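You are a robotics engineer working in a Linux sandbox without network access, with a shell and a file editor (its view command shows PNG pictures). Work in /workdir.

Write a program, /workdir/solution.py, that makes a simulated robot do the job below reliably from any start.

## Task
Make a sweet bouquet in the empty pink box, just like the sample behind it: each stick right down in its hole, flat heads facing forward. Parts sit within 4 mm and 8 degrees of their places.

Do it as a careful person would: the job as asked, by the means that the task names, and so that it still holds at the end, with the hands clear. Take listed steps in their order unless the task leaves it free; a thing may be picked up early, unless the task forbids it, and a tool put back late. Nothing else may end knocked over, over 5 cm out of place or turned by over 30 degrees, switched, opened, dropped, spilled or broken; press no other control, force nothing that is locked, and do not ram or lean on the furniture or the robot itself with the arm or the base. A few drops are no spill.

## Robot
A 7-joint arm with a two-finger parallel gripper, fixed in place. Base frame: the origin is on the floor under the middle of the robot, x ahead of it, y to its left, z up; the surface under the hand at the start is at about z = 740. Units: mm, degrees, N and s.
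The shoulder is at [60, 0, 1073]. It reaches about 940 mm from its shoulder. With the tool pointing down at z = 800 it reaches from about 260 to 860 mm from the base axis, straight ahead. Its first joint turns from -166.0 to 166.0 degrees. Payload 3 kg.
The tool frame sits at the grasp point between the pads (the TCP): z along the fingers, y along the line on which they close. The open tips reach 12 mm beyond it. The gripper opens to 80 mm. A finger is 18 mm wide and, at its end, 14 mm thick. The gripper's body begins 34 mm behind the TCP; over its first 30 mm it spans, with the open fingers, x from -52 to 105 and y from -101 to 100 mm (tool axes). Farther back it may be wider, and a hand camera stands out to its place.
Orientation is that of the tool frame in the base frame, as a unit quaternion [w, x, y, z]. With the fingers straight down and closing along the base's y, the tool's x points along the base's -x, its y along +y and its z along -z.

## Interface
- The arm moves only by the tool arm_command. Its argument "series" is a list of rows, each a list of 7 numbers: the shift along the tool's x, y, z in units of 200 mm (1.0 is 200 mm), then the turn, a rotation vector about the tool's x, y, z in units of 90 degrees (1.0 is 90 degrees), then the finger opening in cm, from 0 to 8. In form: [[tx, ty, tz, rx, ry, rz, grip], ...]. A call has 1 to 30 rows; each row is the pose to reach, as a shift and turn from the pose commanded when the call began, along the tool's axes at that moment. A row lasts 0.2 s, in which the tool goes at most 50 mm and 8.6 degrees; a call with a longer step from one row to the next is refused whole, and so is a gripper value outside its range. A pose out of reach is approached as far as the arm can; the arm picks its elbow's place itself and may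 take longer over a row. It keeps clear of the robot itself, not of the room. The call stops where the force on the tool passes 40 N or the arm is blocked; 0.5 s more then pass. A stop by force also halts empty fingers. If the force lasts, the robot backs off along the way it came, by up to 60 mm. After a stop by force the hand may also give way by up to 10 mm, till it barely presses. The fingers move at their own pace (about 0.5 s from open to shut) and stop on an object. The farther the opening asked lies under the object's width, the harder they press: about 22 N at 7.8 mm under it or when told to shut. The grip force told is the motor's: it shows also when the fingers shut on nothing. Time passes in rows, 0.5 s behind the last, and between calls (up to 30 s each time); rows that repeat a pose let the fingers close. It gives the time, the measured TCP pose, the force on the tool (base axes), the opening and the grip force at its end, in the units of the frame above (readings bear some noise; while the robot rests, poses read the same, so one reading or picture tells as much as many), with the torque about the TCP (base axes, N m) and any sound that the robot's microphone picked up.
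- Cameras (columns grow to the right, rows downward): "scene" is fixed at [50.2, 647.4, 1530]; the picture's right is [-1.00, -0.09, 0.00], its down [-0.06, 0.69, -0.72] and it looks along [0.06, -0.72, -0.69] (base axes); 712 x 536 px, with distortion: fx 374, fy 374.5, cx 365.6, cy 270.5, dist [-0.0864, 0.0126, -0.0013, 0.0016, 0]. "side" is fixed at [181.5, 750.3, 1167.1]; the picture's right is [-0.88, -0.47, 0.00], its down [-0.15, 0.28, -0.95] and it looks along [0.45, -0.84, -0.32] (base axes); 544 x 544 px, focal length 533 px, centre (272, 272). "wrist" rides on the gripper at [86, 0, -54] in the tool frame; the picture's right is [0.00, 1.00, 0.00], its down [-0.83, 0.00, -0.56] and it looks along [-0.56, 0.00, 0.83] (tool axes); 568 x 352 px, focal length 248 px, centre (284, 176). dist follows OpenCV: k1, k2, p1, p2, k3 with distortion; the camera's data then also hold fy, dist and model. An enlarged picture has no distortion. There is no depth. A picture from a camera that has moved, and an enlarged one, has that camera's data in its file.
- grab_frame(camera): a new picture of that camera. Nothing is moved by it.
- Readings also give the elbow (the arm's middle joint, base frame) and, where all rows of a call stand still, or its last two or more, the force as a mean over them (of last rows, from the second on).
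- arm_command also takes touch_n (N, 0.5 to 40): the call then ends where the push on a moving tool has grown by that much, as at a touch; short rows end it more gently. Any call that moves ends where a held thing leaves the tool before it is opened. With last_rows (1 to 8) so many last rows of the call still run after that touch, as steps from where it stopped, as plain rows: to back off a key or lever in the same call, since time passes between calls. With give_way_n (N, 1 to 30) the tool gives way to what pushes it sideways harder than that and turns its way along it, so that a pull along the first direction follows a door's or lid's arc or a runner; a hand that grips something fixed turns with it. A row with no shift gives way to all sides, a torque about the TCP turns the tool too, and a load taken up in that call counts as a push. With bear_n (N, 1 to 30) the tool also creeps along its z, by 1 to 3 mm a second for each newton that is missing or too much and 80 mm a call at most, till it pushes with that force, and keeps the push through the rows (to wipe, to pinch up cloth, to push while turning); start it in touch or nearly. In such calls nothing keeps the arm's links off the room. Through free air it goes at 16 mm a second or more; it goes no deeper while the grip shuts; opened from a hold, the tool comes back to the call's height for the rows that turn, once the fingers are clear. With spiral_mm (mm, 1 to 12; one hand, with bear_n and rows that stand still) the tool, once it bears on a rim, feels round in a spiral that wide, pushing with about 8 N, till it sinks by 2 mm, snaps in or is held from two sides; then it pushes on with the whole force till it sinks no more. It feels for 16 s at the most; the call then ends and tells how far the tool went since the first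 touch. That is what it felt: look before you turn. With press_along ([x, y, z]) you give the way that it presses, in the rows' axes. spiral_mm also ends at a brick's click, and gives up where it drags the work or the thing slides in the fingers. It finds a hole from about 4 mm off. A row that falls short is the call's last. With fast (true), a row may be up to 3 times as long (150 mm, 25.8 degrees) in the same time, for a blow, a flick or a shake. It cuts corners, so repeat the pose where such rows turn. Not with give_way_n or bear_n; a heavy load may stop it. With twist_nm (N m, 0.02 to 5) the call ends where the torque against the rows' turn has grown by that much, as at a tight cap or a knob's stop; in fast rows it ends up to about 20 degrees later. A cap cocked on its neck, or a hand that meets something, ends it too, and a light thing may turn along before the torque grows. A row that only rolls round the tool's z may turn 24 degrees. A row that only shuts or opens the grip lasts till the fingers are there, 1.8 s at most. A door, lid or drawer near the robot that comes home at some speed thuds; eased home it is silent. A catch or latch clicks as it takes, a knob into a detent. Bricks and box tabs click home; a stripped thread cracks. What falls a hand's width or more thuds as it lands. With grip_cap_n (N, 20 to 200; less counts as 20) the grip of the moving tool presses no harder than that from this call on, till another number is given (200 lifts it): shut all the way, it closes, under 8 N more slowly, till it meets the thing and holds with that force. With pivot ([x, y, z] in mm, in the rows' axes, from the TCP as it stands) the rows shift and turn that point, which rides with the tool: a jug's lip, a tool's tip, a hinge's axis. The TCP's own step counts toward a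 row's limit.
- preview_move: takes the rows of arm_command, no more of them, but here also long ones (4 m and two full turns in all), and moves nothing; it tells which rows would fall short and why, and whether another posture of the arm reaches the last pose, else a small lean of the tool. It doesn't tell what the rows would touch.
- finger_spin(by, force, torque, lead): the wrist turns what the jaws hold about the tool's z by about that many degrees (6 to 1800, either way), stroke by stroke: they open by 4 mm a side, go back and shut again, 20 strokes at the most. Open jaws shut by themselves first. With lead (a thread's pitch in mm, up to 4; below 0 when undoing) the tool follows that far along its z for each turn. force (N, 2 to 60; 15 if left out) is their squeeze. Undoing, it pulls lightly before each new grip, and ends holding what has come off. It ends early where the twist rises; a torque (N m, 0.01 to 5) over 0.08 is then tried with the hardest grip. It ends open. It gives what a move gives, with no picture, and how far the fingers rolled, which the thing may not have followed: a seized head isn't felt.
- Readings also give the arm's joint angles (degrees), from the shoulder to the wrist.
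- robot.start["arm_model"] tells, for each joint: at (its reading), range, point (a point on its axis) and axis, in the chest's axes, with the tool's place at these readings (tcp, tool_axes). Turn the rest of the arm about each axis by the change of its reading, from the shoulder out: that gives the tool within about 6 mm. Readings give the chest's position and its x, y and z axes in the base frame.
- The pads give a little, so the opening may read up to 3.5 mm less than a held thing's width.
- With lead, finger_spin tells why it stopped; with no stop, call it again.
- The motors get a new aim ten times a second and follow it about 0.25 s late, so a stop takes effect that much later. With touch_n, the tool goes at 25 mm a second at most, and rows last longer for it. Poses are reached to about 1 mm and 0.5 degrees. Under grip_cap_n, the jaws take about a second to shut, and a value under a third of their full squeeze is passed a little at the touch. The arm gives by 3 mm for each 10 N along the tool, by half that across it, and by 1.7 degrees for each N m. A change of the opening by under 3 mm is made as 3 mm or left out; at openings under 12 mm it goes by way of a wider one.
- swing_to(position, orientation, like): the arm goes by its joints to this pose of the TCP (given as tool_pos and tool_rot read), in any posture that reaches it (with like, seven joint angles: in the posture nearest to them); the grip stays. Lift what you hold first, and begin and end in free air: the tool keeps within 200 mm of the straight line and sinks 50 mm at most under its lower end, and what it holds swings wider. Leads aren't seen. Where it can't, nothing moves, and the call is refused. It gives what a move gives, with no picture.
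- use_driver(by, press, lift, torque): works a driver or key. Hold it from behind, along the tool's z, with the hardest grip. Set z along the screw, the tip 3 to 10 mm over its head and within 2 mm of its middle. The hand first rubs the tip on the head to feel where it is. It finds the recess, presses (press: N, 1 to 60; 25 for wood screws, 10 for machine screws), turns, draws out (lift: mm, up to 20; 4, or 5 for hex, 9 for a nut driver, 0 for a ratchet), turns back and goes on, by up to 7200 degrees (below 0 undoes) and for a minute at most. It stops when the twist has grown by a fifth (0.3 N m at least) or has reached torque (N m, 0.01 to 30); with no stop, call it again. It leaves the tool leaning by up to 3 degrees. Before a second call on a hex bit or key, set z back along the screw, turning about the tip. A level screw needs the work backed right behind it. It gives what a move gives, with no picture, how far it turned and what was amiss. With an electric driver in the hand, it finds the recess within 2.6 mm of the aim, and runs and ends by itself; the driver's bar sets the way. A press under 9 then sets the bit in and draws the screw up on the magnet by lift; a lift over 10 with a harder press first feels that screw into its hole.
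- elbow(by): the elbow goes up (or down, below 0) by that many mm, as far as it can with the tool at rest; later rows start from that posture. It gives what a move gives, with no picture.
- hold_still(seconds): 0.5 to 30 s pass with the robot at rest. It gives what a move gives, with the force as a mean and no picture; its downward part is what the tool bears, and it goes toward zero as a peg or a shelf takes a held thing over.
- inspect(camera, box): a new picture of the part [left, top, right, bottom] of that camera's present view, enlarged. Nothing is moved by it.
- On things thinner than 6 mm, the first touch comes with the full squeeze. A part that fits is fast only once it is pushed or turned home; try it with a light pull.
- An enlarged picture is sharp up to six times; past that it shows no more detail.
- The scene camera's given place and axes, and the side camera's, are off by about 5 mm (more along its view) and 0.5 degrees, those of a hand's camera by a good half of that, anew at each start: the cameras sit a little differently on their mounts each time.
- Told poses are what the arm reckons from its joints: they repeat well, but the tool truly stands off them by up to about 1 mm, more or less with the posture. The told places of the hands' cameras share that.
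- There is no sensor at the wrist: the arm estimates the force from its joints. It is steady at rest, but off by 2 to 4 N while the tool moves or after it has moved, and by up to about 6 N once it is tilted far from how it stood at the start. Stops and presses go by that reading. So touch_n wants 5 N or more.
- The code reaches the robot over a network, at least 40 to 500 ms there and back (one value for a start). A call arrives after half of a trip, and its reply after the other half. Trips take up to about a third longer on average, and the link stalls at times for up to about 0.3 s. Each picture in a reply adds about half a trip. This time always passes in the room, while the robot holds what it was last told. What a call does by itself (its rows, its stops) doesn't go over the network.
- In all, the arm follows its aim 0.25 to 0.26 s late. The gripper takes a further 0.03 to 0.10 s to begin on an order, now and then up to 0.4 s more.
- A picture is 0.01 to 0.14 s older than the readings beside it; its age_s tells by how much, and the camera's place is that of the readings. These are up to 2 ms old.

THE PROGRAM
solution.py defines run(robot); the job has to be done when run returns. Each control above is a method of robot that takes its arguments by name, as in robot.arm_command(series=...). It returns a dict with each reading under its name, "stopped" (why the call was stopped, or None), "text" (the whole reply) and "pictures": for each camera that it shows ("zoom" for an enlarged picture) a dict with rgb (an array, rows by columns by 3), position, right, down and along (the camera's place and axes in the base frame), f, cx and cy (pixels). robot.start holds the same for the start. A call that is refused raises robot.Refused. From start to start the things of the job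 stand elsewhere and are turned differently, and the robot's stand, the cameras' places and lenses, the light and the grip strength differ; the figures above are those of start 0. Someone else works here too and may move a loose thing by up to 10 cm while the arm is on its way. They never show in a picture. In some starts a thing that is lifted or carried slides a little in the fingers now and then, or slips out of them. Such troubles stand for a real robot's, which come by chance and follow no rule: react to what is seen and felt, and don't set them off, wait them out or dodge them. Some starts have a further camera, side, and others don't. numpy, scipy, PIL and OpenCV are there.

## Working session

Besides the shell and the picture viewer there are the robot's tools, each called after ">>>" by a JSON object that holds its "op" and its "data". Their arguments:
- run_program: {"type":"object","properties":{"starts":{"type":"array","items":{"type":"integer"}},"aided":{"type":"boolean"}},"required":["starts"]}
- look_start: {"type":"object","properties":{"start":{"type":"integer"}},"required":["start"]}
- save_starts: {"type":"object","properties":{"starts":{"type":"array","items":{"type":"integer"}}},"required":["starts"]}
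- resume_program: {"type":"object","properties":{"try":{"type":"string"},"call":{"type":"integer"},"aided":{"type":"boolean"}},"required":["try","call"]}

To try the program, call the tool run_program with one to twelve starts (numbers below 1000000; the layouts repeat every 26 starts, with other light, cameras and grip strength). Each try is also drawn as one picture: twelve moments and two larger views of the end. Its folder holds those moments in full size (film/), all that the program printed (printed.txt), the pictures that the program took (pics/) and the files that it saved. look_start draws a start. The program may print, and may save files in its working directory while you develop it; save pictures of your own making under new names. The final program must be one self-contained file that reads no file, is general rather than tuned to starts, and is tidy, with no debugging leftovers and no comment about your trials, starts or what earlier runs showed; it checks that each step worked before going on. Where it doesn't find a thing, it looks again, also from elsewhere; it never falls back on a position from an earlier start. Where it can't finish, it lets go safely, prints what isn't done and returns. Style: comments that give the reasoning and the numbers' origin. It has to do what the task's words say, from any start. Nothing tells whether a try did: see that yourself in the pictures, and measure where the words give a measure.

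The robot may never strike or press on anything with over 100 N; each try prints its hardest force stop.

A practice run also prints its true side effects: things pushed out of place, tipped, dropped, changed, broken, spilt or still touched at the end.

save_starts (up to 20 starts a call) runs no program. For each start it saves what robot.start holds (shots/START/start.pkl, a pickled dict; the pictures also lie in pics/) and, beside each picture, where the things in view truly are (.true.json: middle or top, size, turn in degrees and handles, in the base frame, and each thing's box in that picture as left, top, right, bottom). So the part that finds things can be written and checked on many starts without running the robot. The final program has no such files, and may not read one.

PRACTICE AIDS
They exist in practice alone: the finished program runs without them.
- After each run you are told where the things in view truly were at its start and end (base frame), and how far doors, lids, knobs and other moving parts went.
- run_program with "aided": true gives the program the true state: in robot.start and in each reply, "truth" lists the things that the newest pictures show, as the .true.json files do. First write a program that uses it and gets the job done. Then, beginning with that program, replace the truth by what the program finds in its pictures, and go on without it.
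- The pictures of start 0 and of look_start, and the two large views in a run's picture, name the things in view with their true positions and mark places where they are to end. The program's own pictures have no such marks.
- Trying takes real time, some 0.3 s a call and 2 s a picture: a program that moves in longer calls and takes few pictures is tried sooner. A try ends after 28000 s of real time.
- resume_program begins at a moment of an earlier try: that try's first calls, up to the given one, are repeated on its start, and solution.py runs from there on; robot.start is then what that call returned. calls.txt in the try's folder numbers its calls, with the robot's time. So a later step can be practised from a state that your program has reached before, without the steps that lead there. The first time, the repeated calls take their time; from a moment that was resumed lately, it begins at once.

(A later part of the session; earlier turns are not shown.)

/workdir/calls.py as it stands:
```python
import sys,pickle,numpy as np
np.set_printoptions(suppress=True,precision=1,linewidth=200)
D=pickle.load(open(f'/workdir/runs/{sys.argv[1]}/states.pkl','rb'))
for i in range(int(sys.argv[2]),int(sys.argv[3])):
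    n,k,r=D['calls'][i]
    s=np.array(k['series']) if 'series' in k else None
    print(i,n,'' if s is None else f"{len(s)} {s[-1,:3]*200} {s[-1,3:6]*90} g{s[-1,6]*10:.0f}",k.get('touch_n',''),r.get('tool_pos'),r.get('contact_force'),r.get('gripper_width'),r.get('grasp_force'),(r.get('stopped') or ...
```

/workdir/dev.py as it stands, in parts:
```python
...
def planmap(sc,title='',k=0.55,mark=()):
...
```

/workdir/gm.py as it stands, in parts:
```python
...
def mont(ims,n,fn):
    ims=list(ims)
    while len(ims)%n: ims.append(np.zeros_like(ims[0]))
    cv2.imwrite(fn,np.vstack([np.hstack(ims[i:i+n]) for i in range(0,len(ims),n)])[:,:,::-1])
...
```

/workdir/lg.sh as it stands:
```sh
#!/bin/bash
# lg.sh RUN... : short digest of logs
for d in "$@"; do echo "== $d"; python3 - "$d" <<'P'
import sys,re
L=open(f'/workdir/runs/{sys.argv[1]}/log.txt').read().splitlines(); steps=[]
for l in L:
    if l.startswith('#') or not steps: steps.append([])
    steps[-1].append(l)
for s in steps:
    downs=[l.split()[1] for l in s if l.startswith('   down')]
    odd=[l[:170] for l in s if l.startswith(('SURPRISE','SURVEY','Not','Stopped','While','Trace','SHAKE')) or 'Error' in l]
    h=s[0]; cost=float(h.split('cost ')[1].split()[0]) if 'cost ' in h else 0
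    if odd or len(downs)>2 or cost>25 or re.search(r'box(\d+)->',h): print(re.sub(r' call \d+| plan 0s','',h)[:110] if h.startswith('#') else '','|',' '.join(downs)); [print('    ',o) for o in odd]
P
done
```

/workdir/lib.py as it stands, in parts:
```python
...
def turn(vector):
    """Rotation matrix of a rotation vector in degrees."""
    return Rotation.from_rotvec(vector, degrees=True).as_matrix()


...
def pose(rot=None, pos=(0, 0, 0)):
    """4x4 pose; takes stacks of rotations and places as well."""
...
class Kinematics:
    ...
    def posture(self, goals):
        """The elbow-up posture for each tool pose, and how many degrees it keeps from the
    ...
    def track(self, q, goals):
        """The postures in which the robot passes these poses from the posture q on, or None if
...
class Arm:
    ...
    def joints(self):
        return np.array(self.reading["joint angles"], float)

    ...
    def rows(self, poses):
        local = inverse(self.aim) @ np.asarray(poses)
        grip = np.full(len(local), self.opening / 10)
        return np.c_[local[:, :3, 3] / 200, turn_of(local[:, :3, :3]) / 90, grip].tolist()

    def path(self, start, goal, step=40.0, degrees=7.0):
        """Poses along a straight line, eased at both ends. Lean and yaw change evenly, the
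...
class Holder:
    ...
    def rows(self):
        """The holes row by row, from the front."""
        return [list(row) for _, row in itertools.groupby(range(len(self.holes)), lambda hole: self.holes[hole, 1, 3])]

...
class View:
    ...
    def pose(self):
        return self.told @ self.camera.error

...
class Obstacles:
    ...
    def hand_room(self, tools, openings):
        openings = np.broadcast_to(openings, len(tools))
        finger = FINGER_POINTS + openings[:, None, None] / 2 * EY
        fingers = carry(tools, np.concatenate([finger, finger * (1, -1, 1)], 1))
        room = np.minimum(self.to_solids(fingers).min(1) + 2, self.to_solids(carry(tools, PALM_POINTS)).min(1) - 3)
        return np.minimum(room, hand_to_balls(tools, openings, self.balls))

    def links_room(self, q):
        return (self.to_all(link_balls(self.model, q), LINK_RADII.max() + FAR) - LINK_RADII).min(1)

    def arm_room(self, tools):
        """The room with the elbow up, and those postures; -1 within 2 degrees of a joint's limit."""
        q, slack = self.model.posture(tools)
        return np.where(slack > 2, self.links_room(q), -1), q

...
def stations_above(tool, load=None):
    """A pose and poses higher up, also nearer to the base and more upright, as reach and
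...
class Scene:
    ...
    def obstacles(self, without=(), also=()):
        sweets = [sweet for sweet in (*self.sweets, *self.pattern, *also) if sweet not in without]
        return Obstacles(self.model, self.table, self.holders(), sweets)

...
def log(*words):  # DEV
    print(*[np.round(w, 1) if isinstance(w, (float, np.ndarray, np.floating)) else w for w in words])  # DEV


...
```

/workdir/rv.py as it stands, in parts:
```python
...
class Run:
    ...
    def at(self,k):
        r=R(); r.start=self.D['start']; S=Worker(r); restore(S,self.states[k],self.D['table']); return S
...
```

>>> {"op": "run_program", "data": {"starts": [158,159,163,164,169,177], "aided": true}}

```text
start 158: the program ran to its end; ended at 1523 s after 641 calls; force stops 0; side effects: none; picture: runs/037_start158/film.png
truly, at the start (base frame, mm): bouquet box middle [646.0, 58.0, 762.0], turned 79.0 degrees; ball lollipop middle [523.0, 403.0, 785.0], turned -84.0 degrees; ball lollipop middle [541.0, 256.0, 785.0], turned -84.0 degrees; swirl lollipop middle [667.0, 488.0, 746.0], turned 72.0 degrees; bow pick middle [594.0, 337.0, 774.0], turned -83.0 degrees; swirl lollipop middle [602.0, 263.0, 806.0], turned -84.0 degrees; toffee pick middle [552.0, 322.0, 810.0], turned 117.0 degrees; star pick middle [654.0, 342.0, 828.0], turned -84.0 degrees; toffee pick middle [690.0, 245.0, 747.0], turned 121.0 degrees; ball lollipop middle [542.0, -108.0, 785.0], turned -90.0 degrees; ball lollipop middle [542.0, -182.0, 785.0], turned -90.0 degrees; ball lollipop middle [417.0, -237.0, 749.0], turned -10.0 degrees; swirl lollipop middle [606.0, -108.0, 806.0], turned -90.0 degrees; swirl lollipop middle [606.0, -256.0, 806.0], turned -90.0 degrees; star pick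 middle [665.0, -109.0, 828.0], turned -90.0 degrees; toffee pick middle [709.0, -354.0, 747.0], turned 127.0 degrees
truly, at the end (base frame, mm): bouquet box middle [646.0, 58.0, 762.0], turned 79.0 degrees; ball lollipop middle [655.0, 16.0, 793.0], turned 79.0 degrees; ball lollipop middle [648.0, -23.0, 792.0], turned -156.0 degrees; swirl lollipop middle [635.0, 85.0, 815.0], turned 79.0 degrees; bow pick middle [694.0, 49.0, 783.0], turned -101.0 degrees; swirl lollipop middle [618.0, -6.0, 813.0], turned -101.0 degrees; toffee pick middle [591.0, 19.0, 839.0], turned 80.0 degrees; star pick middle [617.0, 158.0, 833.0], turned -100.0 degrees; toffee pick middle [601.0, 69.0, 840.0], turned 79.0 degrees; ball lollipop middle [661.0, 56.0, 794.0], turned -105.0 degrees; ball lollipop middle [676.0, 133.0, 792.0], turned -97.0 degrees; ball lollipop middle [571.0, 69.0, 749.0], turned -32.0 degrees; swirl lollipop middle [643.0, 128.0, 813.0], turned 79.0 degrees; swirl lollipop middle [626.0, 37.0, 815.0], turned -101.0 degrees; star pick middle [583.0, -24.0, 833.0], turned -101.0 degrees; toffee pick middle [609.0, 115.0, 839.0], turned -101.0 degrees
t 1699 MB 495 pics 178 steps 27 surprises 4 unfilled [4] TRUE worst [38.3  4.   1. ] ['4:38.3/0'] Not done: the yellow ball for hole 4 is not in its place.

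start 159: the program ran to its end; ended at 1665 s after 680 calls; force stops 0; side effects: none; picture: runs/037_start159/film.png
truly, at the start (base frame, mm): bouquet box middle [478.0, 373.0, 762.0], turned -135.0 degrees; ball lollipop middle [202.0, 672.0, 785.0], turned -52.0 degrees; ball lollipop middle [291.0, 554.0, 785.0], turned -52.0 degrees; swirl lollipop middle [250.0, 708.0, 806.0], turned -52.0 degrees; bow pick middle [296.0, 650.0, 774.0], turned -52.0 degrees; swirl lollipop middle [342.0, 592.0, 806.0], turned -52.0 degrees; toffee pick middle [299.0, 745.0, 831.0], turned -52.0 degrees; star pick middle [345.0, 686.0, 828.0], turned -52.0 degrees; toffee pick middle [388.0, 628.0, 831.0], turned -52.0 degrees; ball lollipop middle [552.0, 268.0, 785.0], turned -42.0 degrees; ball lollipop middle [608.0, 219.0, 785.0], turned -42.0 degrees; ball lollipop middle [535.0, 90.0, 753.0], turned 32.0 degrees; swirl lollipop middle [786.0, 389.0, 746.0], turned -176.0 degrees; swirl lollipop middle [776.0, 224.0, 782.0], turned -130.0 degrees; star pick middle [635.0, 359.0, 828.0], turned -42.0 degrees; toffee pick middle [813.0, 274.0, 747.0], turned -4.0 degrees
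truly, at the end (base frame, mm): bouquet box middle [478.0, 373.0, 762.0], turned -135.0 degrees; ball lollipop middle [438.0, 357.0, 793.0], turned -137.0 degrees; ball lollipop middle [523.0, 441.0, 792.0], turned -144.0 degrees; swirl lollipop middle [506.0, 380.0, 815.0], turned -135.0 degrees; bow pick middle [444.0, 406.0, 783.0], turned 45.0 degrees; swirl lollipop middle [442.0, 314.0, 813.0], turned -135.0 degrees; toffee pick middle [509.0, 338.0, 840.0], turned -135.0 degrees; star pick middle [577.0, 406.0, 833.0], turned -135.0 degrees; toffee pick middle [546.0, 375.0, 839.0], turned -135.0 degrees; ball lollipop middle [467.0, 383.0, 794.0], turned 44.0 degrees; ball lollipop middle [412.0, 328.0, 792.0], turned 57.0 degrees; ball lollipop middle [495.0, 413.0, 793.0], turned -91.0 degrees; swirl lollipop middle [538.0, 410.0, 813.0], turned 46.0 degrees; swirl lollipop middle [473.0, 345.0, 815.0], turned -135.0 degrees; star pick middle [447.0, 275.0, 833.0], turned -135.0 degrees; toffee pick middle [478.0, 305.0, 839.0], turned -135.0 degrees
t 1565 MB 449 pics 172 steps 35 surprises 2 unfilled [] TRUE worst [3.1 4.  1. ] [] The bouquet is made: 15 sweets stand as in the sample.

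start 163: the program ran to its end; ended at 1566 s after 669 calls; force stops 0; side effects: none; picture: runs/037_start163/film.png
truly, at the start (base frame, mm): bouquet box middle [433.0, 447.0, 762.0], turned -35.0 degrees; ball lollipop middle [155.0, 665.0, 785.0], turned -43.0 degrees; ball lollipop middle [265.0, 565.0, 785.0], turned -43.0 degrees; swirl lollipop middle [198.0, 710.0, 806.0], turned -43.0 degrees; bow pick middle [252.0, 661.0, 774.0], turned -43.0 degrees; swirl lollipop middle [307.0, 611.0, 806.0], turned -43.0 degrees; toffee pick middle [133.0, 764.0, 747.0], turned 137.0 degrees; star pick middle [294.0, 704.0, 828.0], turned -43.0 degrees; toffee pick middle [380.0, 651.0, 747.0], turned 157.0 degrees; ball lollipop middle [531.0, 307.0, 785.0], turned -45.0 degrees; ball lollipop middle [686.0, 147.0, 753.0], turned -149.0 degrees; ball lollipop middle [600.0, 179.0, 749.0], turned -154.0 degrees; swirl lollipop middle [686.0, 355.0, 800.0], turned -96.0 degrees; swirl lollipop middle [680.0, 247.0, 806.0], turned -45.0 degrees; star pick middle [619.0, 393.0, 828.0], turned -45.0 degrees; toffee pick middle [722.0, 289.0, 831.0], turned -45.0 degrees
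truly, at the end (base frame, mm): bouquet box middle [433.0, 447.0, 762.0], turned -35.0 degrees; ball lollipop middle [456.0, 411.0, 793.0], turned -154.0 degrees; ball lollipop middle [359.0, 479.0, 792.0], turned 149.0 degrees; swirl lollipop middle [462.0, 446.0, 815.0], turned -35.0 degrees; bow pick middle [407.0, 407.0, 783.0], turned 145.0 degrees; swirl lollipop middle [386.0, 498.0, 813.0], turned -35.0 degrees; toffee pick middle [500.0, 458.0, 839.0], turned -35.0 degrees; star pick middle [536.0, 433.0, 833.0], turned -35.0 degrees; toffee pick middle [463.0, 484.0, 840.0], turned -35.0 degrees; ball lollipop middle [425.0, 434.0, 794.0], turned 139.0 degrees; ball lollipop middle [489.0, 389.0, 792.0], turned 75.0 degrees; ball lollipop middle [391.0, 458.0, 793.0], turned -161.0 degrees; swirl lollipop middle [498.0, 422.0, 813.0], turned 145.0 degrees; swirl lollipop middle [422.0, 474.0, 815.0], turned 145.0 degrees; star pick middle [384.0, 538.0, 833.0], turned -35.0 degrees; toffee pick middle [419.0, 513.0, 839.0], turned 145.0 degrees
t 1644 MB 520 pics 163 steps 31 surprises 3 unfilled [] TRUE worst [3.7 3.  0. ] [] The bouquet is made: 15 sweets stand as in the sample.

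start 164: the program ran to its end; ended at 1424 s after 572 calls; force stops 0; side effects: none; picture: runs/037_start164/film.png
truly, at the start (base frame, mm): bouquet box middle [493.0, 525.0, 762.0], turned -133.0 degrees; ball lollipop middle [183.0, 694.0, 785.0], turned -43.0 degrees; ball lollipop middle [293.0, 594.0, 785.0], turned -43.0 degrees; swirl lollipop middle [226.0, 739.0, 806.0], turned -43.0 degrees; bow pick middle [280.0, 690.0, 774.0], turned -43.0 degrees; swirl lollipop middle [362.0, 643.0, 782.0], turned -166.0 degrees; toffee pick middle [268.0, 783.0, 831.0], turned -43.0 degrees; star pick middle [322.0, 733.0, 828.0], turned -43.0 degrees; toffee pick middle [457.0, 680.0, 747.0], turned 138.0 degrees; ball lollipop middle [566.0, 342.0, 785.0], turned -45.0 degrees; ball lollipop middle [744.0, 183.0, 753.0], turned -105.0 degrees; ball lollipop middle [671.0, 238.0, 785.0], turned -45.0 degrees; swirl lollipop middle [630.0, 473.0, 746.0], turned 128.0 degrees; swirl lollipop middle [715.0, 283.0, 806.0], turned -45.0 degrees; star pick middle [654.0, 429.0, 828.0], turned -45.0 degrees; toffee pick middle [757.0, 324.0, 831.0], turned -45.0 degrees
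truly, at the end (base frame, mm): bouquet box middle [493.0, 525.0, 762.0], turned -133.0 degrees; ball lollipop middle [454.0, 507.0, 793.0], turned 76.0 degrees; ball lollipop middle [428.0, 478.0, 792.0], turned 43.0 degrees; swirl lollipop middle [522.0, 531.0, 815.0], turned 47.0 degrees; bow pick middle [458.0, 557.0, 783.0], turned 47.0 degrees; swirl lollipop middle [551.0, 563.0, 813.0], turned -133.0 degrees; toffee pick middle [525.0, 490.0, 840.0], turned -133.0 degrees; star pick middle [591.0, 560.0, 833.0], turned -133.0 degrees; toffee pick middle [495.0, 456.0, 839.0], turned -133.0 degrees; ball lollipop middle [481.0, 534.0, 794.0], turned 34.0 degrees; ball lollipop middle [535.0, 594.0, 792.0], turned 38.0 degrees; ball lollipop middle [509.0, 565.0, 793.0], turned 141.0 degrees; swirl lollipop middle [459.0, 464.0, 813.0], turned 47.0 degrees; swirl lollipop middle [489.0, 495.0, 815.0], turned 47.0 degrees; star pick middle [465.0, 424.0, 833.0], turned 47.0 degrees; toffee pick middle [561.0, 528.0, 839.0], turned 47.0 degrees
t 1399 MB 466 pics 138 steps 27 surprises 0 unfilled [] TRUE worst [3.8 3.  0. ] [] The bouquet is made: 15 sweets stand as in the sample.

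start 169: the program ran to its end; ended at 650 s after 262 calls; force stops 0; side effects: sb swirl14 is still touched; picture: runs/037_start169/film.png
truly, at the start (base frame, mm): bouquet box middle [633.0, -122.0, 762.0], turned -113.0 degrees; ball lollipop middle [542.0, 216.0, 785.0], turned -90.0 degrees; ball lollipop middle [544.0, 68.0, 785.0], turned -90.0 degrees; swirl lollipop middle [580.0, 330.0, 746.0], turned -61.0 degrees; bow pick middle [605.0, 142.0, 774.0], turned -90.0 degrees; swirl lollipop middle [606.0, 68.0, 806.0], turned -90.0 degrees; toffee pick middle [665.0, 215.0, 831.0], turned -90.0 degrees; star pick middle [665.0, 140.0, 828.0], turned -90.0 degrees; toffee pick middle [665.0, 68.0, 831.0], turned -90.0 degrees; ball lollipop middle [542.0, -296.0, 785.0], turned -91.0 degrees; ball lollipop middle [541.0, -370.0, 785.0], turned -91.0 degrees; ball lollipop middle [384.0, -378.0, 753.0], turned -87.0 degrees; swirl lollipop middle [698.0, -339.0, 774.0], turned 31.0 degrees; swirl lollipop middle [651.0, -541.0, 746.0], turned 106.0 degrees; star pick middle [665.0, -299.0, 828.0], turned -91.0 degrees; toffee pick middle [761.0, -364.0, 747.0], turned 6.0 degrees
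truly, at the end (base frame, mm): bouquet box middle [633.0, -122.0, 762.0], turned -113.0 degrees; ball lollipop middle [635.0, -79.0, 793.0], turned 97.0 degrees; ball lollipop middle [588.0, -188.0, 792.0], turned 66.0 degrees; swirl lollipop middle [580.0, 330.0, 746.0], turned -61.0 degrees; bow pick middle [605.0, 142.0, 774.0], turned -90.0 degrees; swirl lollipop middle [606.0, 68.0, 806.0], turned -90.0 degrees; toffee pick middle [665.0, 215.0, 831.0], turned -90.0 degrees; star pick middle [665.0, 140.0, 828.0], turned -90.0 degrees; toffee pick middle [665.0, 68.0, 831.0], turned -90.0 degrees; ball lollipop middle [619.0, -117.0, 794.0], turned -121.0 degrees; ball lollipop middle [650.0, -43.0, 792.0], turned -17.0 degrees; ball lollipop middle [604.0, -153.0, 793.0], turned -104.0 degrees; swirl lollipop middle [541.0, -443.0, 806.0], turned 89.0 degrees; swirl lollipop middle [639.0, -538.0, 746.0], turned 106.0 degrees; star pick middle [665.0, -299.0, 828.0], turned -91.0 degrees; toffee pick middle [368.0, 171.0, 747.0], turned 30.0 degrees
t 746 MB 515 pics 72 steps 11 surprises 1 unfilled [0, 6, 7, 8, 9, 10, 11, 12, 13, 14] IndexError('list index out of range')TRUE worst [257.7  15.   23. ] ['14:79.0/22', '13:251.4/23', '9:257.7/23', '10:202.7/23', '11:169.0/23', '12:209.2/23', '0:245.6/23', '6:151.9/23', '8:219.3/23', '7:183.4/23']

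start 177: the program ran to its end; ended at 1551 s after 702 calls; force stops 0; side effects: none; picture: runs/037_start177/film.png
truly, at the start (base frame, mm): bouquet box middle [444.0, 527.0, 762.0], turned -111.0 degrees; ball lollipop middle [113.0, 738.0, 785.0], turned -44.0 degrees; ball lollipop middle [219.0, 634.0, 785.0], turned -44.0 degrees; swirl lollipop middle [156.0, 780.0, 806.0], turned -44.0 degrees; bow pick middle [209.0, 730.0, 774.0], turned -44.0 degrees; swirl lollipop middle [262.0, 679.0, 806.0], turned -44.0 degrees; toffee pick middle [199.0, 824.0, 831.0], turned -44.0 degrees; star pick middle [252.0, 772.0, 828.0], turned -44.0 degrees; toffee pick middle [334.0, 717.0, 747.0], turned 156.0 degrees; ball lollipop middle [495.0, 342.0, 785.0], turned -45.0 degrees; ball lollipop middle [530.0, 247.0, 753.0], turned 32.0 degrees; ball lollipop middle [647.0, 167.0, 753.0], turned -101.0 degrees; swirl lollipop middle [507.0, 433.0, 746.0], turned -46.0 degrees; swirl lollipop middle [685.0, 279.0, 782.0], turned -3.0 degrees; star pick middle [583.0, 428.0, 828.0], turned -45.0 degrees; toffee pick middle [702.0, 520.0, 747.0], turned 51.0 degrees
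truly, at the end (base frame, mm): bouquet box middle [444.0, 527.0, 762.0], turned -111.0 degrees; ball lollipop middle [443.0, 570.0, 793.0], turned 162.0 degrees; ball lollipop middle [456.0, 606.0, 792.0], turned -77.0 degrees; swirl lollipop middle [450.0, 499.0, 815.0], turned -110.0 degrees; bow pick middle [399.0, 543.0, 783.0], turned 69.0 degrees; swirl lollipop middle [483.0, 585.0, 813.0], turned 70.0 degrees; toffee pick middle [487.0, 507.0, 840.0], turned -111.0 degrees; star pick middle [455.0, 424.0, 833.0], turned -111.0 degrees; toffee pick middle [471.0, 465.0, 839.0], turned 69.0 degrees; ball lollipop middle [429.0, 531.0, 794.0], turned 81.0 degrees; ball lollipop middle [401.0, 459.0, 792.0], turned 28.0 degrees; ball lollipop middle [414.0, 495.0, 793.0], turned -13.0 degrees; swirl lollipop middle [435.0, 458.0, 813.0], turned 70.0 degrees; swirl lollipop middle [468.0, 544.0, 815.0], turned 70.0 degrees; star pick middle [520.0, 597.0, 833.0], turned -110.0 degrees; toffee pick middle [505.0, 556.0, 839.0], turned 70.0 degrees
t 1700 MB 513 pics 168 steps 31 surprises 4 unfilled [] TRUE worst [3.7 3.  1. ] [] The bouquet is made: 15 sweets stand as in the sample.
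```

```bash
cd /workdir; grep -B22 -A32 Traceback runs/037_start169/log.txt | cut -c1-200 | grep -v "TRUE [0-9]\|\^\^\|~~"; ./lg.sh 037_start158
```

```text
      TRUE moved ball lollipop [543.0, -370.0, 785.0] yaw 98.0 tilt 2 162
#8 call 228 pic 64 plan 1s yellow ball stand1->box 4 ball tilt 0 lean 1,7 cost 0.0
   holder True [ 0.3 -0.1] 0.1
   sight 95.0 [ 0.6  0.  -0.2] [ 0.5  0.  -0. ]
   shut True 25.5 27.1 [ 0.5  0.9 -1.3] [-0.1 -0.1  0. ]
   load True turn [-0.1  0.2  0. ] tip [ 0.2  0.1 -0. ] w 25.5 at [-80. -40.   0.]
   holder True [ 0.7 -0.3] 0.1
   down 0.1 False [-1.1  1.5  1.7]
   sight 75.0 [-0.7 -1.4  0.2] [0.1 1.3 0. ]
   check 3 100.0 [1.  2.3 0.2] 0
   check 1 94.1 [-1.8  0.8 -0.5] 0
   check 5 99.2 [ 2.   1.  -0.9] 0
   check 2 99.2 [-2.3 -0.4 -0.3] 0
   check 4 99.2 [2.3 1.3 0.3] 0
      TRUE moved ball lollipop [604.0, -153.0, 793.0] yaw -104.0 tilt 10 38
#9 call 253 pic 71 plan 5s pink swirl DRAG [-28.  10.] lean 10 cost 38.9
   sight 95.0 [-0.1 -0.8 -0. ] [-0.   0.1 -0. ]
      stop 4.4 [ 0.5 -0.2 -0.7]
   press [ 0.8 -0.1  0.4]
   dragged [-11.2   3.2   0.5] None [1.9 0.6 5.3]
   lies [-76.1 370.1  73.2] 157.4 69.9
SURPRISE a pink swirl does not lie where it was left
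Traceback (most recent call last):
  File "solution.py", line 2833, in run
    try: final_run(robot)
  File "solution.py", line 2708, in run
    worker.work()
  File "solution.py", line 2672, in work
    self.survey(place)
  File "solution.py", line 2826, in first
    t=time.time(); n=len(PICS); survey(self,*a); log('SURVEY',*a,'pics',n,len(PICS),round(time.time()-t),'s lacking',self.scene.lacking(self.arm.load),[f'{s} {np.round(s.pose[:3,3])} q{s.quality:.2f}'
  File "solution.py", line 1697, in survey
    if holder.pose is not None and scene.refit_holder(holder, views, (6, 3, 1.5), known=not first) is False:
  File "solution.py", line 1391, in refit_holder
    share = fit_holder(holder, views, reaches, self.free_holes(holder), known=known, calibrate=calibrate)
  File "solution.py", line 827, in fit_holder
    camera, share = views[0].camera, 0.0
IndexError: list index out of range

== 037_start158
 | 
     SURVEY pics 0 32 352 s lacking [] ['pink swirl [704. 476. 749.] q0.91', 'orange toffee [ 752. -320.  747.] q0.83', 'orange toffee [601. 347. 809.] q0.73', 'orange toffee 
#1 pic 36 plan 7s orange toffee loose->table None edge tilt 90 lean 0,0 cost 33.9 | 6.9
#6 pic 55 plan 5s yellow ball loose->stand 8 ball tilt 75 lean 6,75 cost 10.8 | 
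     SURPRISE the arm was stopped on its way (stopped in row 14: the held thing left the tool; the commanded pose is now the measured one)
     SURVEY [451.3 211.2 901.4] pics 56 61 25 s lacking [] ['pink swirl [703. 477. 749.] q0.91', 'orange toffee [ 752. -320.  747.] q0.83', 'orange toffee [601. 348. 809.] q0.
#9 pic 69 blue swirl box9->box 9 face tilt 0 lean 14,12 cost 0.0 | 1.9
#11 pic 74 plan 16s pink swirl loose->table None edge tilt 96 lean 8,10 cost 31.1 | 
     SURPRISE the fingers did not get a pink swirl between them
     SURVEY [703.2 476.6 749.1] pics 75 80 24 s lacking [] ['orange toffee [ 752. -319.  747.] q0.83', 'orange toffee [602. 348. 809.] q0.73', 'orange toffee [457. 582. 747.] 
#21 pic 122 plan 16s orange toffee loose->stand 8 edge tilt 70 lean 20,70 cost 26.7 | 27.4 27.3 27.1 26.9 26.1 -2.5 -9.7
     SURPRISE a orange toffee did not go into its hole
     SURPRISE the arm was stopped on its way (stopped in row 9: the held thing left the tool; the commanded pose is now the measured one)
     SURVEY [594.3 279.7 954.7] pics 129 149 54 s lacking [] ['yellow ball [561.  47. 753.] q0.52', 'orange toffee [539.  87. 747.] q0.84']
#22 pic 152 plan 29s orange toffee loose->stand 8 long tilt 90 lean 10,90 cost 35.3 | -1.3
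#24 pic 163 plan 15s | 
     SURVEY pics 163 178 36 s lacking [] ['yellow ball [561.  47. 753.] q0.52']
#25 pic 178 plan 15s | 
     Not done: the yellow ball for hole 4 is not in its place.
```

```bash
cd /workdir && sed -n '/^#6 /,/^#8 /p' runs/037_start158/log.txt | cut -c1-330; sed -n '/^#11 /,/^#12 /p;/^#21 /,/^#23 /p' runs/037_start158/log.txt | cut -c1-200; cat rv.py; cat > t.py <<'E'
from rv import *
ims=[]
for d,k in (('037_start158',7),('037_start158',21),('037_start169',9),('037_start169',10)):
    S=Run(d,False).at(k); ims.append(planmap(S.scene,d,0.62)[:440])
mont(ims,2)
E
python3 t.py
```

```text
#6 call 181 pic 55 plan 5s yellow ball loose->stand 8 ball tilt 75 lean 6,75 cost 10.8
   sight 82.5 [-0.3 -1.5 -0. ] [-0.6 -0.3 -0.1]
   shut True 25.7 27.1 [-0.6  1.1  0.7] [-0.   0.6  0.2]
SURPRISE the arm was stopped on its way (stopped in row 14: the held thing left the tool; the commanded pose is now the measured one)
      settle 31.6 31.6
      settle 37.8 37.7
SURVEY [451.3 211.2 901.4] pics 56 61 25 s lacking [] ['pink swirl [703. 477. 749.] q0.91', 'orange toffee [ 752. -320.  747.] q0.83', 'orange toffee [601. 348. 809.] q0.73', 'orange toffee [458. 582. 747.] q0.86', 'yellow ball [562.  46. 753.] q0.52']
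      TRUE moved ball lollipop [571.0, 69.0, 749.0] yaw -32.0 tilt 79 101
#7 call 202 pic 61 plan 11s pink swirl stand3->box 7 face tilt 0 lean 1,4 cost 0.0
      settle 50.6 15.2
   holder True [ 0.4 -1. ] 0.2
   sight 100.0 [-0.5  0.4  0. ] [-0.4  0.2 -0.3]
   shut True 12.0 12.0 [ 0.1  1.1 -1. ] [ 0.3  0.4 -0.2]
   load True turn [-0.1  0.4  0. ] tip [0.7 0.2 0. ] w 12.0 at [-80.  -0.   0.]
   holder True [0.3 0.3] 0.0
      stop 3.4 [-1.   0.1 -0.2]
   down 0.8 True [-0.4  2.1  0.1]
   sight 70.0 [-0.4 -1.3  0.1] [-0.2 -0.8  0.2]
      TRUE moved swirl lollipop [626.0, 37.0, 815.0] yaw -101.0 tilt 7 147
#8 call 221 pic 65 plan 13s blue swirl stand5->box 9 edge tilt 15 lean 15,19 cost 2.0
#11 call 266 pic 74 plan 16s pink swirl loose->table None edge tilt 96 lean 8,10 cost 31.1
   sight 75.0 [-0.4 -0.7 -0.2] [ 0. -0.  0.]
   shut True 0.0 40.0 [-0.9  1.2  4.3] [1.  0.8 4.5]
SURPRISE the fingers did not get a pink swirl between them
SURVEY [703.2 476.6 749.1] pics 75 80 24 s lacking [] ['orange toffee [ 752. -319.  747.] q0.83', 'orange toffee [602. 348. 809.] q0.73', 'orange toffee [457. 582. 747.] q0.86', 'yellow ball [562.  46
      TRUE moved swirl lollipop [677.0, 479.0, 746.0] yaw 71.0 tilt 90 13
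#12 call 287 pic 80 plan 15s pink swirl loose->stand 6 edge tilt 84 lean 10,84 cost 18.1
#21 call 465 pic 122 plan 16s orange toffee loose->stand 8 edge tilt 70 lean 20,70 cost 26.7
   sight 87.5 [ 0.2 -1.9 -0. ] [ 0.  -1.1 -0. ]
   shut True 31.7 33.0 [1.  0.5 1.4] [0.6 0.2 0.6]
   holder None [0. 0.] 0.0
      stop 30.0 [-2.1  2.6  0.8]
   down 27.4 True [-2.3  2.7  1.5]
   holder None [0. 0.] 0.0
      stop 29.8 [-2.5  1.1  1.4]
   down 27.3 True [-3.2  1.6  1. ]
      stop 29.7 [-1.8  3.3  0.2]
   down 27.1 True [-1.9  1.8 -0.2]
      stop 29.6 [-2.4  2.1 -0.2]
   down 26.9 True [-3.2  2.5 -0.4]
      stop 28.9 [-1.2  2.7  0.8]
   down 26.1 True [-1.1  2.4  0.4]
   down -2.5 False [-3.9  1.6  0.2]
   down -9.7 False [-2.2  3.2  0.7]
SURPRISE a orange toffee did not go into its hole
      settle 62.2 25.5
      settle 34.3 14.1
SURPRISE the arm was stopped on its way (stopped in row 9: the held thing left the tool; the commanded pose is now the measured one)
SURVEY [594.3 279.7 954.7] pics 129 149 54 s lacking [] ['yellow ball [561.  47. 753.] q0.52', 'orange toffee [539.  87. 747.] q0.84']
   check 3 100.0 [1.4 1.3 0.6] 0
   check 5 100.0 [ 2.   0.4 -0.9] 0
   check 2 96.7 [-2.2 -0.3  0.1] 0
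   check 7 68.3 [-4.3  0.1  0.3] 0.7
   check 9 58.3 [ 3.8 -0.3 -0.5] 0.4
   check 6 79.5 [-4.  -0.5 -0.4] 0.7
   check 8 72.5 [4.3 1.  0.2] -0.5
   check 10 83.3 [-3.7  0.4 -0.7] -1.7
   check 14 84.6 [ 2.9  0.7 -1. ] 0.9
   check 0 67.8 [ 0.2 -0.   0.4] 0.6
   check 11 72.8 [-4.2 -1.  -0.2] -0.9
   check 12 66.7 [ 1.  -0.5 -1. ] -0.7
   check 1 100.0 [-2.4 -0.3 -0.3] 0
      TRUE moved toffee pick [567.0, 134.0, 747.0] yaw 150.0 tilt 90 118
#22 call 564 pic 152 plan 29s orange toffee loose->stand 8 long tilt 90 lean 10,90 cost 35.3
   sight 87.5 [ 0.4 -0.5 -0. ] [-0.1 -0.2  0. ]
   shut True 58.8 57.0 [ 0.   0.7 -0.3] [ 0.3 -0.2 -0.2]
      settle 43.2 17.1
   load True turn [ 0.9  0.  -0.5] tip [ 1.3 -0.1  2.2] w 58.8 at [-1. -0.  0.]
   holder True [ 0.3 -0.3] 0.1
   down -1.3 False [-5.5 -0.4  3.7]
   sight 61.5 [-0.1 -1.4 -0.3] [ 0.5 -0.4 -0.5]
      TRUE moved toffee pick [525.0, 402.0, 831.0] yaw -143.0 tilt 2 284
#23 call 585 pic 156 plan 15s orange toffee stand8->box 13 face tilt 0 lean 1,9 cost 0.0
from dev import *
import lib
exec(open('/workdir/exp_work.py').read().split('class Proxy')[0])
class R: pass
class Run:
    def __init__(self,d,pics=True):
        self.D=pickle.load(open(f'/workdir/runs/{d}/states.pkl','rb')); self.states=self.D['states']
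        self.P=pickle.load(open(f'/workdir/runs/{d}/pics.pkl','rb')) if pics else None
    def at(self,k):
        r=R(); r.start=self.D['start']; S=Worker(r); restore(S,self.states[k],self.D['table']); return S
    def view(self,i,S):
        p,o,l=self.P[i]; L=None
        if l: L=Load(Sweet({k.name:k for k in KINDS}[l[0]],l[1],None),l[2],l[4]); L.taken=l[3]
        v=View(p,S.camera,o,L); v.load=L; return v
def dots(im,v,pts,k,col=(0,255,0),r=1):
    for p in v.project(pts): cv2.circle(im,tuple(int(c) for c in np.clip((p+.5)*k-.5,-9999,9999).round()),r,col,-1)
def overlay(v,S,k=2,sweets=True):
    im=draw(v,S.scene.sweets if sweets else [],k)
    for h in S.scene.holders():
        if h.name!='plinth':
            dots(im,v,carry(h.pose,h.outline()[0]),k)
            dots(im,v,carry(h.pose,(h.holes[:,None,:3,3]+MOUTH_RADIUS*ring(1,1,12)[:,[0,2,1]]).reshape(-1,3)),k)
    return im
```

View /workdir/v/a.png

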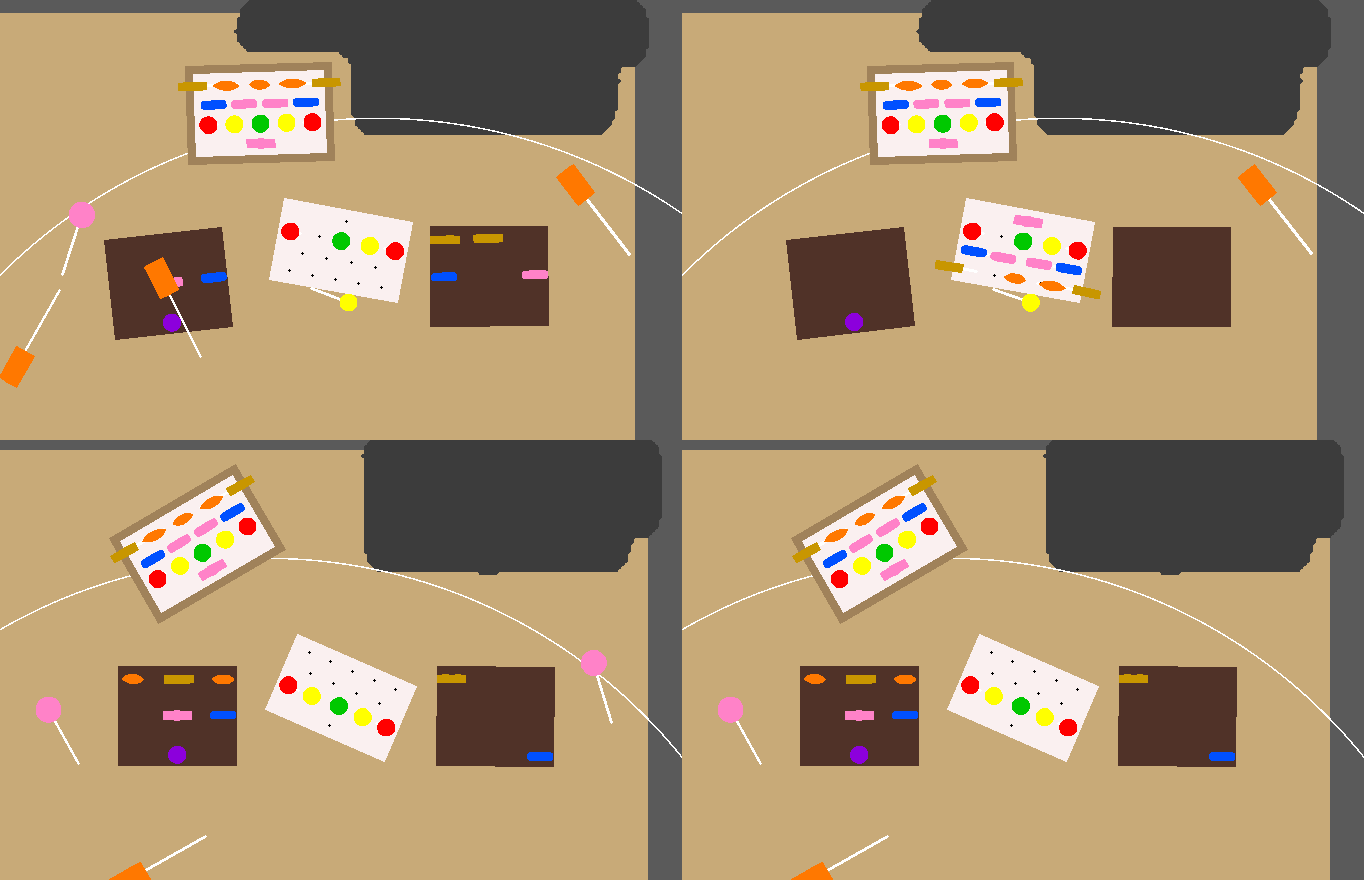

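```bash
cd /workdir && python3 calls.py 037_start169 251 262 | cut -c1-260; cat > t.py <<'E'
from rv import *
S=Run('037_start169',False).at(10); arm=S.arm; ob=S.scene.obstacles()
print(arm.joints(),arm.model.posture(arm.aim[None]),arm.model.low,arm.model.high)
st=stations_above(arm.aim); print(ob.arm_room(st)[0].round(),ob.hand_room(st,0).round(),ob.links_room(arm.joints()[None]))
for t in st[1:]:
    T=arm.path(arm.aim,t,step=20,degrees=6); q=arm.model.track(arm.joints(),T); print(t[:3,3].round(),ob.arm_room(T)[0].round()[:8],None if q is None else (ob.links_room(q).min().round(),np.abs(q[-1]-arm.model.posture(t[None])[0]).max().round()))
E
python3 t.py
```

```text
251 inspect   None None None None  []
252 grab_frame   None None None None  []
253 arm_command 1 [0. 0. 0.] [0. 0. 0.] g0  [621.3, -198.7, 1048.0] [0.4, 2.0, -2.7] 0.0 17.4  []
254 arm_command 13 [-235.2 -333.3   36.1] [ 16.8 -35.   36.6] g0  [693.7, -533.6, 825.1] [0.3, 0.6, -1.1] 0.0 18.0  []
255 grab_frame   None None None None  []
256 arm_command 3 [-0.9 -0.6  0. ] [ 0.  0. -0.] g0  [693.4, -534.9, 825.6] [0.9, 0.2, -1.7] 0.0 18.3  []
257 arm_command 24 [11.  -0.  63.1] [0. 0. 0.] g0 6.0 [694.1, -534.8, 765.8] [0.5, -0.2, -0.7] 0.0 17.8 stopped in row 24: the force on the tool []
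258 arm_command 4 [ 0.7 -0.   4.3] [-0.  0. -0.] g0 6.0 [694.4, -535.4, 765.9] [0.9, -0.5, -0.3] 0.0 17.7 stopped in row 4: the force on the tool  []
259 arm_command 8 [ 22.6 -19.3  -4. ] [-0.  0. -0.] g0 18.0 [682.4, -532.1, 766.0] [1.9, 0.6, 5.3] 0.0 17.7  ['out of reach, approached as far as the arm can']
260 arm_command 6 [-10.6   0.  -59.1] [-0. -0. -0.] g0  [681.7, -531.4, 765.8] [1.9, -1.1, 0.5] 0.0 18.0  ['out of reach, approached as far as the arm can']
261 grab_frame   None None None None  []
[-38.   96.7 -29.7   6.1  26.8  68.9  19.9] (array([[-39.4,  73.5,  -1.1,  47.6,  -3.1,  49.7,  22.1]]), array([20.6])) [-164.  -99. -164.    6. -164.  -33. -209.] [164.  99. 164. 174. 164. 179. 119.]
[23. 25. 25. 25. 25. 25. 25. -1. 25. 25. -1. 25. 25. 25. 25.] [ 3. 25. 25. 25. 25. 25. 25. 25. 25. 25. 25. 25. 25. 25. 25.] [21.3]
[ 682. -531.  930.] [25. 25. 25. 25. 25. 25. 25. 25.] None
[ 626. -488.  930.] [25. 25. 25. 25. 25. 25. 25. 25.] None
[ 540. -421.  930.] [25. 25. 25. 25. 25. 25. 25. 25.] None
[ 682. -531. 1000.] [25. 25. 25. 25. 25. 25. 25. 25.] None
[ 626. -488. 1000.] [25. 25. 25. 25. 25. 25. 25. 25.] None
[ 540. -421. 1000.] [25. 25. 25. 25. 25. 25. 25. 25.] None
[ 682. -531. 1080.] [25. 25. 25. 25. 25. 25. 25. 25.] None
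[ 626. -488. 1080.] [25. 25. 25. 25. 25. 25. 25. 25.] None
[ 540. -421. 1080.] [25. 25. 25. 25. 25. 25. 25. 25.] None
[ 682. -531. 1150.] [25. 25. 25. 25. 25. 25. 25. 25.] None
[ 626. -488. 1150.] [25. 25. 25. 25. 25. 25. 25. 25.] None
[ 540. -421. 1150.] [25. 25. 25. 25. 25. 25. 25. 25.] None
[ 674. -518.  854.] [25. 25. 25. 25. 25. 25. 25.] None
[ 670. -511.  904.] [25. 25. 25. 25. 25. 25. 25. 25.] None
```

```bash
cd /workdir && cat > stats.py <<'E'
import glob,re,collections,sys
T=collections.defaultdict(lambda:[0,0,0,0,0,0])
for f in sorted(glob.glob('runs/*/log.txt')):
    if int(f[5:8])<int(sys.argv[1]): continue
    for s in re.split(r'\n(?=#)',open(f).read()):
        m=re.search(r'(\w+) (\w+) (loose|stand|box)\d*->(\w+) \w+ (\w+) tilt (\d+)',s.split('\n')[0])
        if not m: continue
        _,kind,src,dst,fam,tilt=m.groups(); tilt=int(tilt)
        if 'shut' not in s: continue
        seen='seen' if 'load True' in s else 'miss' if 'load False' in s else 'blind'
        if dst=='table' or src==dst=='box' or '   down' not in s: seen='-'
        t=T[kind,fam,'L' if src=='loose' else 'S','table' if dst=='table' else 'hole',seen]
        t[0]+=1; t[1]+=len([d for d in re.findall(r'   down (\S+)',s) if float(d)>20])>0 and dst!='table'; t[2]+='did not go into' in s; t[3]+='did not get' in s; t[4]+='left the tool' in s or 'slipped' in s
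print('n missed failed nogrip slipped')
for k in sorted(T):
    if k[2]=='L' or any(T[k][1:]): print(*k,T[k][:5])
E
python3 stats.py 26
```

```text
n missed failed nogrip slipped
ball ball L hole - [4, 0, 0, 0, 2]
ball ball L hole blind [3, 0, 0, 0, 0]
ball ball L hole miss [38, 0, 1, 0, 0]
ball ball L hole seen [9, 1, 0, 0, 0]
ball ball L table - [32, 0, 0, 1, 1]
ball ball S hole - [9, 0, 0, 0, 1]
ball ball S hole seen [198, 2, 0, 0, 0]
ball stick L table - [5, 0, 0, 0, 1]
bow edge L hole - [2, 0, 0, 0, 2]
bow edge L hole miss [2, 1, 0, 0, 0]
bow edge L table - [2, 0, 0, 0, 0]
bow edge S hole seen [32, 5, 0, 0, 0]
bow long L table - [1, 0, 0, 0, 0]
bow stick L table - [1, 0, 0, 0, 0]
star face L hole seen [1, 0, 0, 0, 0]
star face S hole - [2, 0, 0, 0, 1]
star face S hole seen [188, 6, 1, 0, 0]
star stick L hole seen [1, 0, 0, 0, 0]
swirl edge L hole - [2, 0, 0, 0, 1]
swirl edge L hole blind [8, 1, 0, 0, 0]
swirl edge L hole miss [10, 1, 2, 0, 0]
swirl edge L hole seen [27, 2, 0, 0, 0]
swirl edge L table - [7, 0, 0, 2, 0]
swirl edge S hole - [1, 0, 0, 0, 1]
swirl edge S hole seen [73, 1, 0, 0, 0]
swirl face L hole blind [1, 0, 0, 0, 0]
swirl face L hole miss [1, 0, 0, 0, 0]
swirl face L hole seen [5, 0, 0, 0, 0]
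swirl face S hole - [61, 0, 0, 0, 4]
swirl stick L hole miss [2, 0, 0, 0, 0]
swirl stick L table - [7, 0, 0, 0, 2]
toffee edge L hole - [1, 0, 0, 0, 1]
toffee edge L hole blind [11, 1, 1, 0, 1]
toffee edge L hole miss [8, 0, 0, 0, 0]
toffee edge L hole seen [15, 3, 1, 0, 0]
toffee edge L table - [7, 0, 0, 0, 1]
toffee face L hole seen [1, 0, 0, 0, 0]
toffee face S hole - [19, 0, 0, 1, 3]
toffee long L hole seen [20, 4, 2, 0, 0]
toffee long L table - [1, 0, 0, 0, 0]
toffee stick L hole blind [2, 0, 0, 0, 0]
toffee stick L hole seen [6, 1, 1, 0, 0]
toffee stick L table - [1, 0, 0, 0, 0]
```

```bash
cd /workdir && cat > t.py <<'E'
from rv import *
R_=Run('037_start169',False); C=R_.D['calls']; S=R_.at(9); m=S.arm.model
def tool(r):
    w,x,y,z=r['tool_rot']; return pose(Rotation.from_quat([x,y,z,w]).as_matrix(),r['tool_pos'])
for i in range(250,261):
    r=C[i][2]
    if 'joint angles' in r: print(i,r['joint angles'],r['elbow'],m.posture(tool(r)[None])[0][0].round())
t0=tool(C[253][2]); rows=np.array(C[254][1]['series']); T=t0@pose(turn(rows[:,3:6]*90),rows[:,:3]*200)
print(m.track(np.array(C[253][2]['joint angles']),T).round()[-6:]); print(m.posture(T)[1].round())
print(C[260][2]['out of reach, approached as far as the arm can'])
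import glob
for d in sorted(glob.glob('runs/0[23]*/states.pkl')):
    C=pickle.load(open(d,'rb')).get('calls',[]); q=np.array([r['joint angles'][3] for n,k,r in C if 'joint angles' in r])
    if len(q) and q.min()<36: print(d[5:17],np.sort(q)[:5],end='; ')
E
python3 t.py
```

```text
250 [-21.9, 22.3, -4.7, 90.3, 20.1, 89.3, -9.3] [239.1, -79.1, 1333.9] [-28.  22.   3.  91.  18.  89.  -8.]
253 [-21.9, 22.2, -4.7, 90.4, 20.2, 89.3, -9.2] [239.1, -79.1, 1333.9] [-28.  22.   3.  91.  18.  89.  -8.]
254 [-31.7, 71.4, -17.2, 44.6, 14.9, 56.3, 16.7] [323.0, -191.2, 1099.2] [-39.  70.  -1.  45.  -3.  55.  22.]
256 [-31.9, 71.5, -17.2, 44.2, 14.9, 56.4, 16.5] [322.8, -192.0, 1097.7] [-39.  70.  -1.  45.  -3.  56.  22.]
257 [-34.1, 82.7, -16.3, 31.9, 14.4, 57.1, 18.2] [314.9, -201.1, 1034.9] [-39.  82.  -1.  32.  -3.  57.  22.]
258 [-35.2, 85.9, -16.1, 25.7, 13.9, 59.9, 18.8] [309.0, -203.9, 1016.9] [-39.  83.  -1.  30.  -3.  58.  22.]
259 [-38.8, 96.6, -17.1, 5.8, 13.9, 68.2, 20.5] [282.0, -210.1, 958.0] [-39.  74.  -1.  48.  -3.  49.  22.]
260 [-38.0, 96.7, -29.7, 6.1, 26.8, 68.9, 19.9] [275.9, -220.0, 964.8] [-39.  74.  -1.  48.  -3.  50.  22.]
[[-25.  46. -14.  74.  14.  64.   4.]
 [-26.  51. -15.  70.  15.  61.   7.]
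 [-27.  56. -16.  64.  15.  58.  10.]
 [-29.  63. -17.  56.  15.  56.  13.]
 [-31.  68. -17.  49.  15.  56.  15.]
 [-32.  72. -18.  44.  15.  57.  17.]]
[63. 62. 61. 59. 57. 54. 51. 48. 43. 37. 30. 22. 17.]
row 2 (row 2: joint 2, 4 at its end (1 is at the shoulder); short by 11.0 mm and 0.0 degrees)
026_start11/ [28.9 31.5 36.5 36.5 39.2]; 026_start7/s [31.6 31.7 32.4 32.6 32.7]; 027_start108 [32.4 35.8 40.3 40.8 44. ]; 027_start109 [31.2 31.2 39.9 42.1 43.6]; 028_start110 [35.2 35.5 35.7 39.9 40.7]; 028_start113 [29.8 30.7 32.  32.  32.8]; 028_start117 [34.6 35.7 35.9 37.7 37.8]; 029_start121 [29.9 30.  39.  44.8 45.4]; 029_start123 [35.9 42.1 49.2 52.9 53.1]; 031_start110 [32.9 34.2 35.  35.6 37.8]; 031_start125 [28.2 32.4 33.  33.  37.2]; 031_start127 [34.9 43.9 45.  45.4 45.4]; 032_start2/s [31.2 31.5 31.6 31.9 33.5]; 032_start24/ [26.9 27.4 27.7 29.8 32.7]; 033_start24/ [35.4 35.4 35.8 37.4 37.5]; 034_start128 [26.1 28.6 30.1 31.9 37.7]; 035_start139 [28.  31.9 32.  32.6 32.8]; 035_start154 [31.8 35.8 35.8 35.9 37.4]; 037_start158 [35.  35.7 36.6 36.7 37.5]; 037_start159 [26.8 28.1 29.5 30.2 38.7]; 037_start164 [33.3 34.2 36.  36.9 36.9]; 037_start169 [ 5.8  6.1 25.7 31.9 37.9]; 037_start177 [29.8 32.5 34.3 36.  36.1]; 
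```

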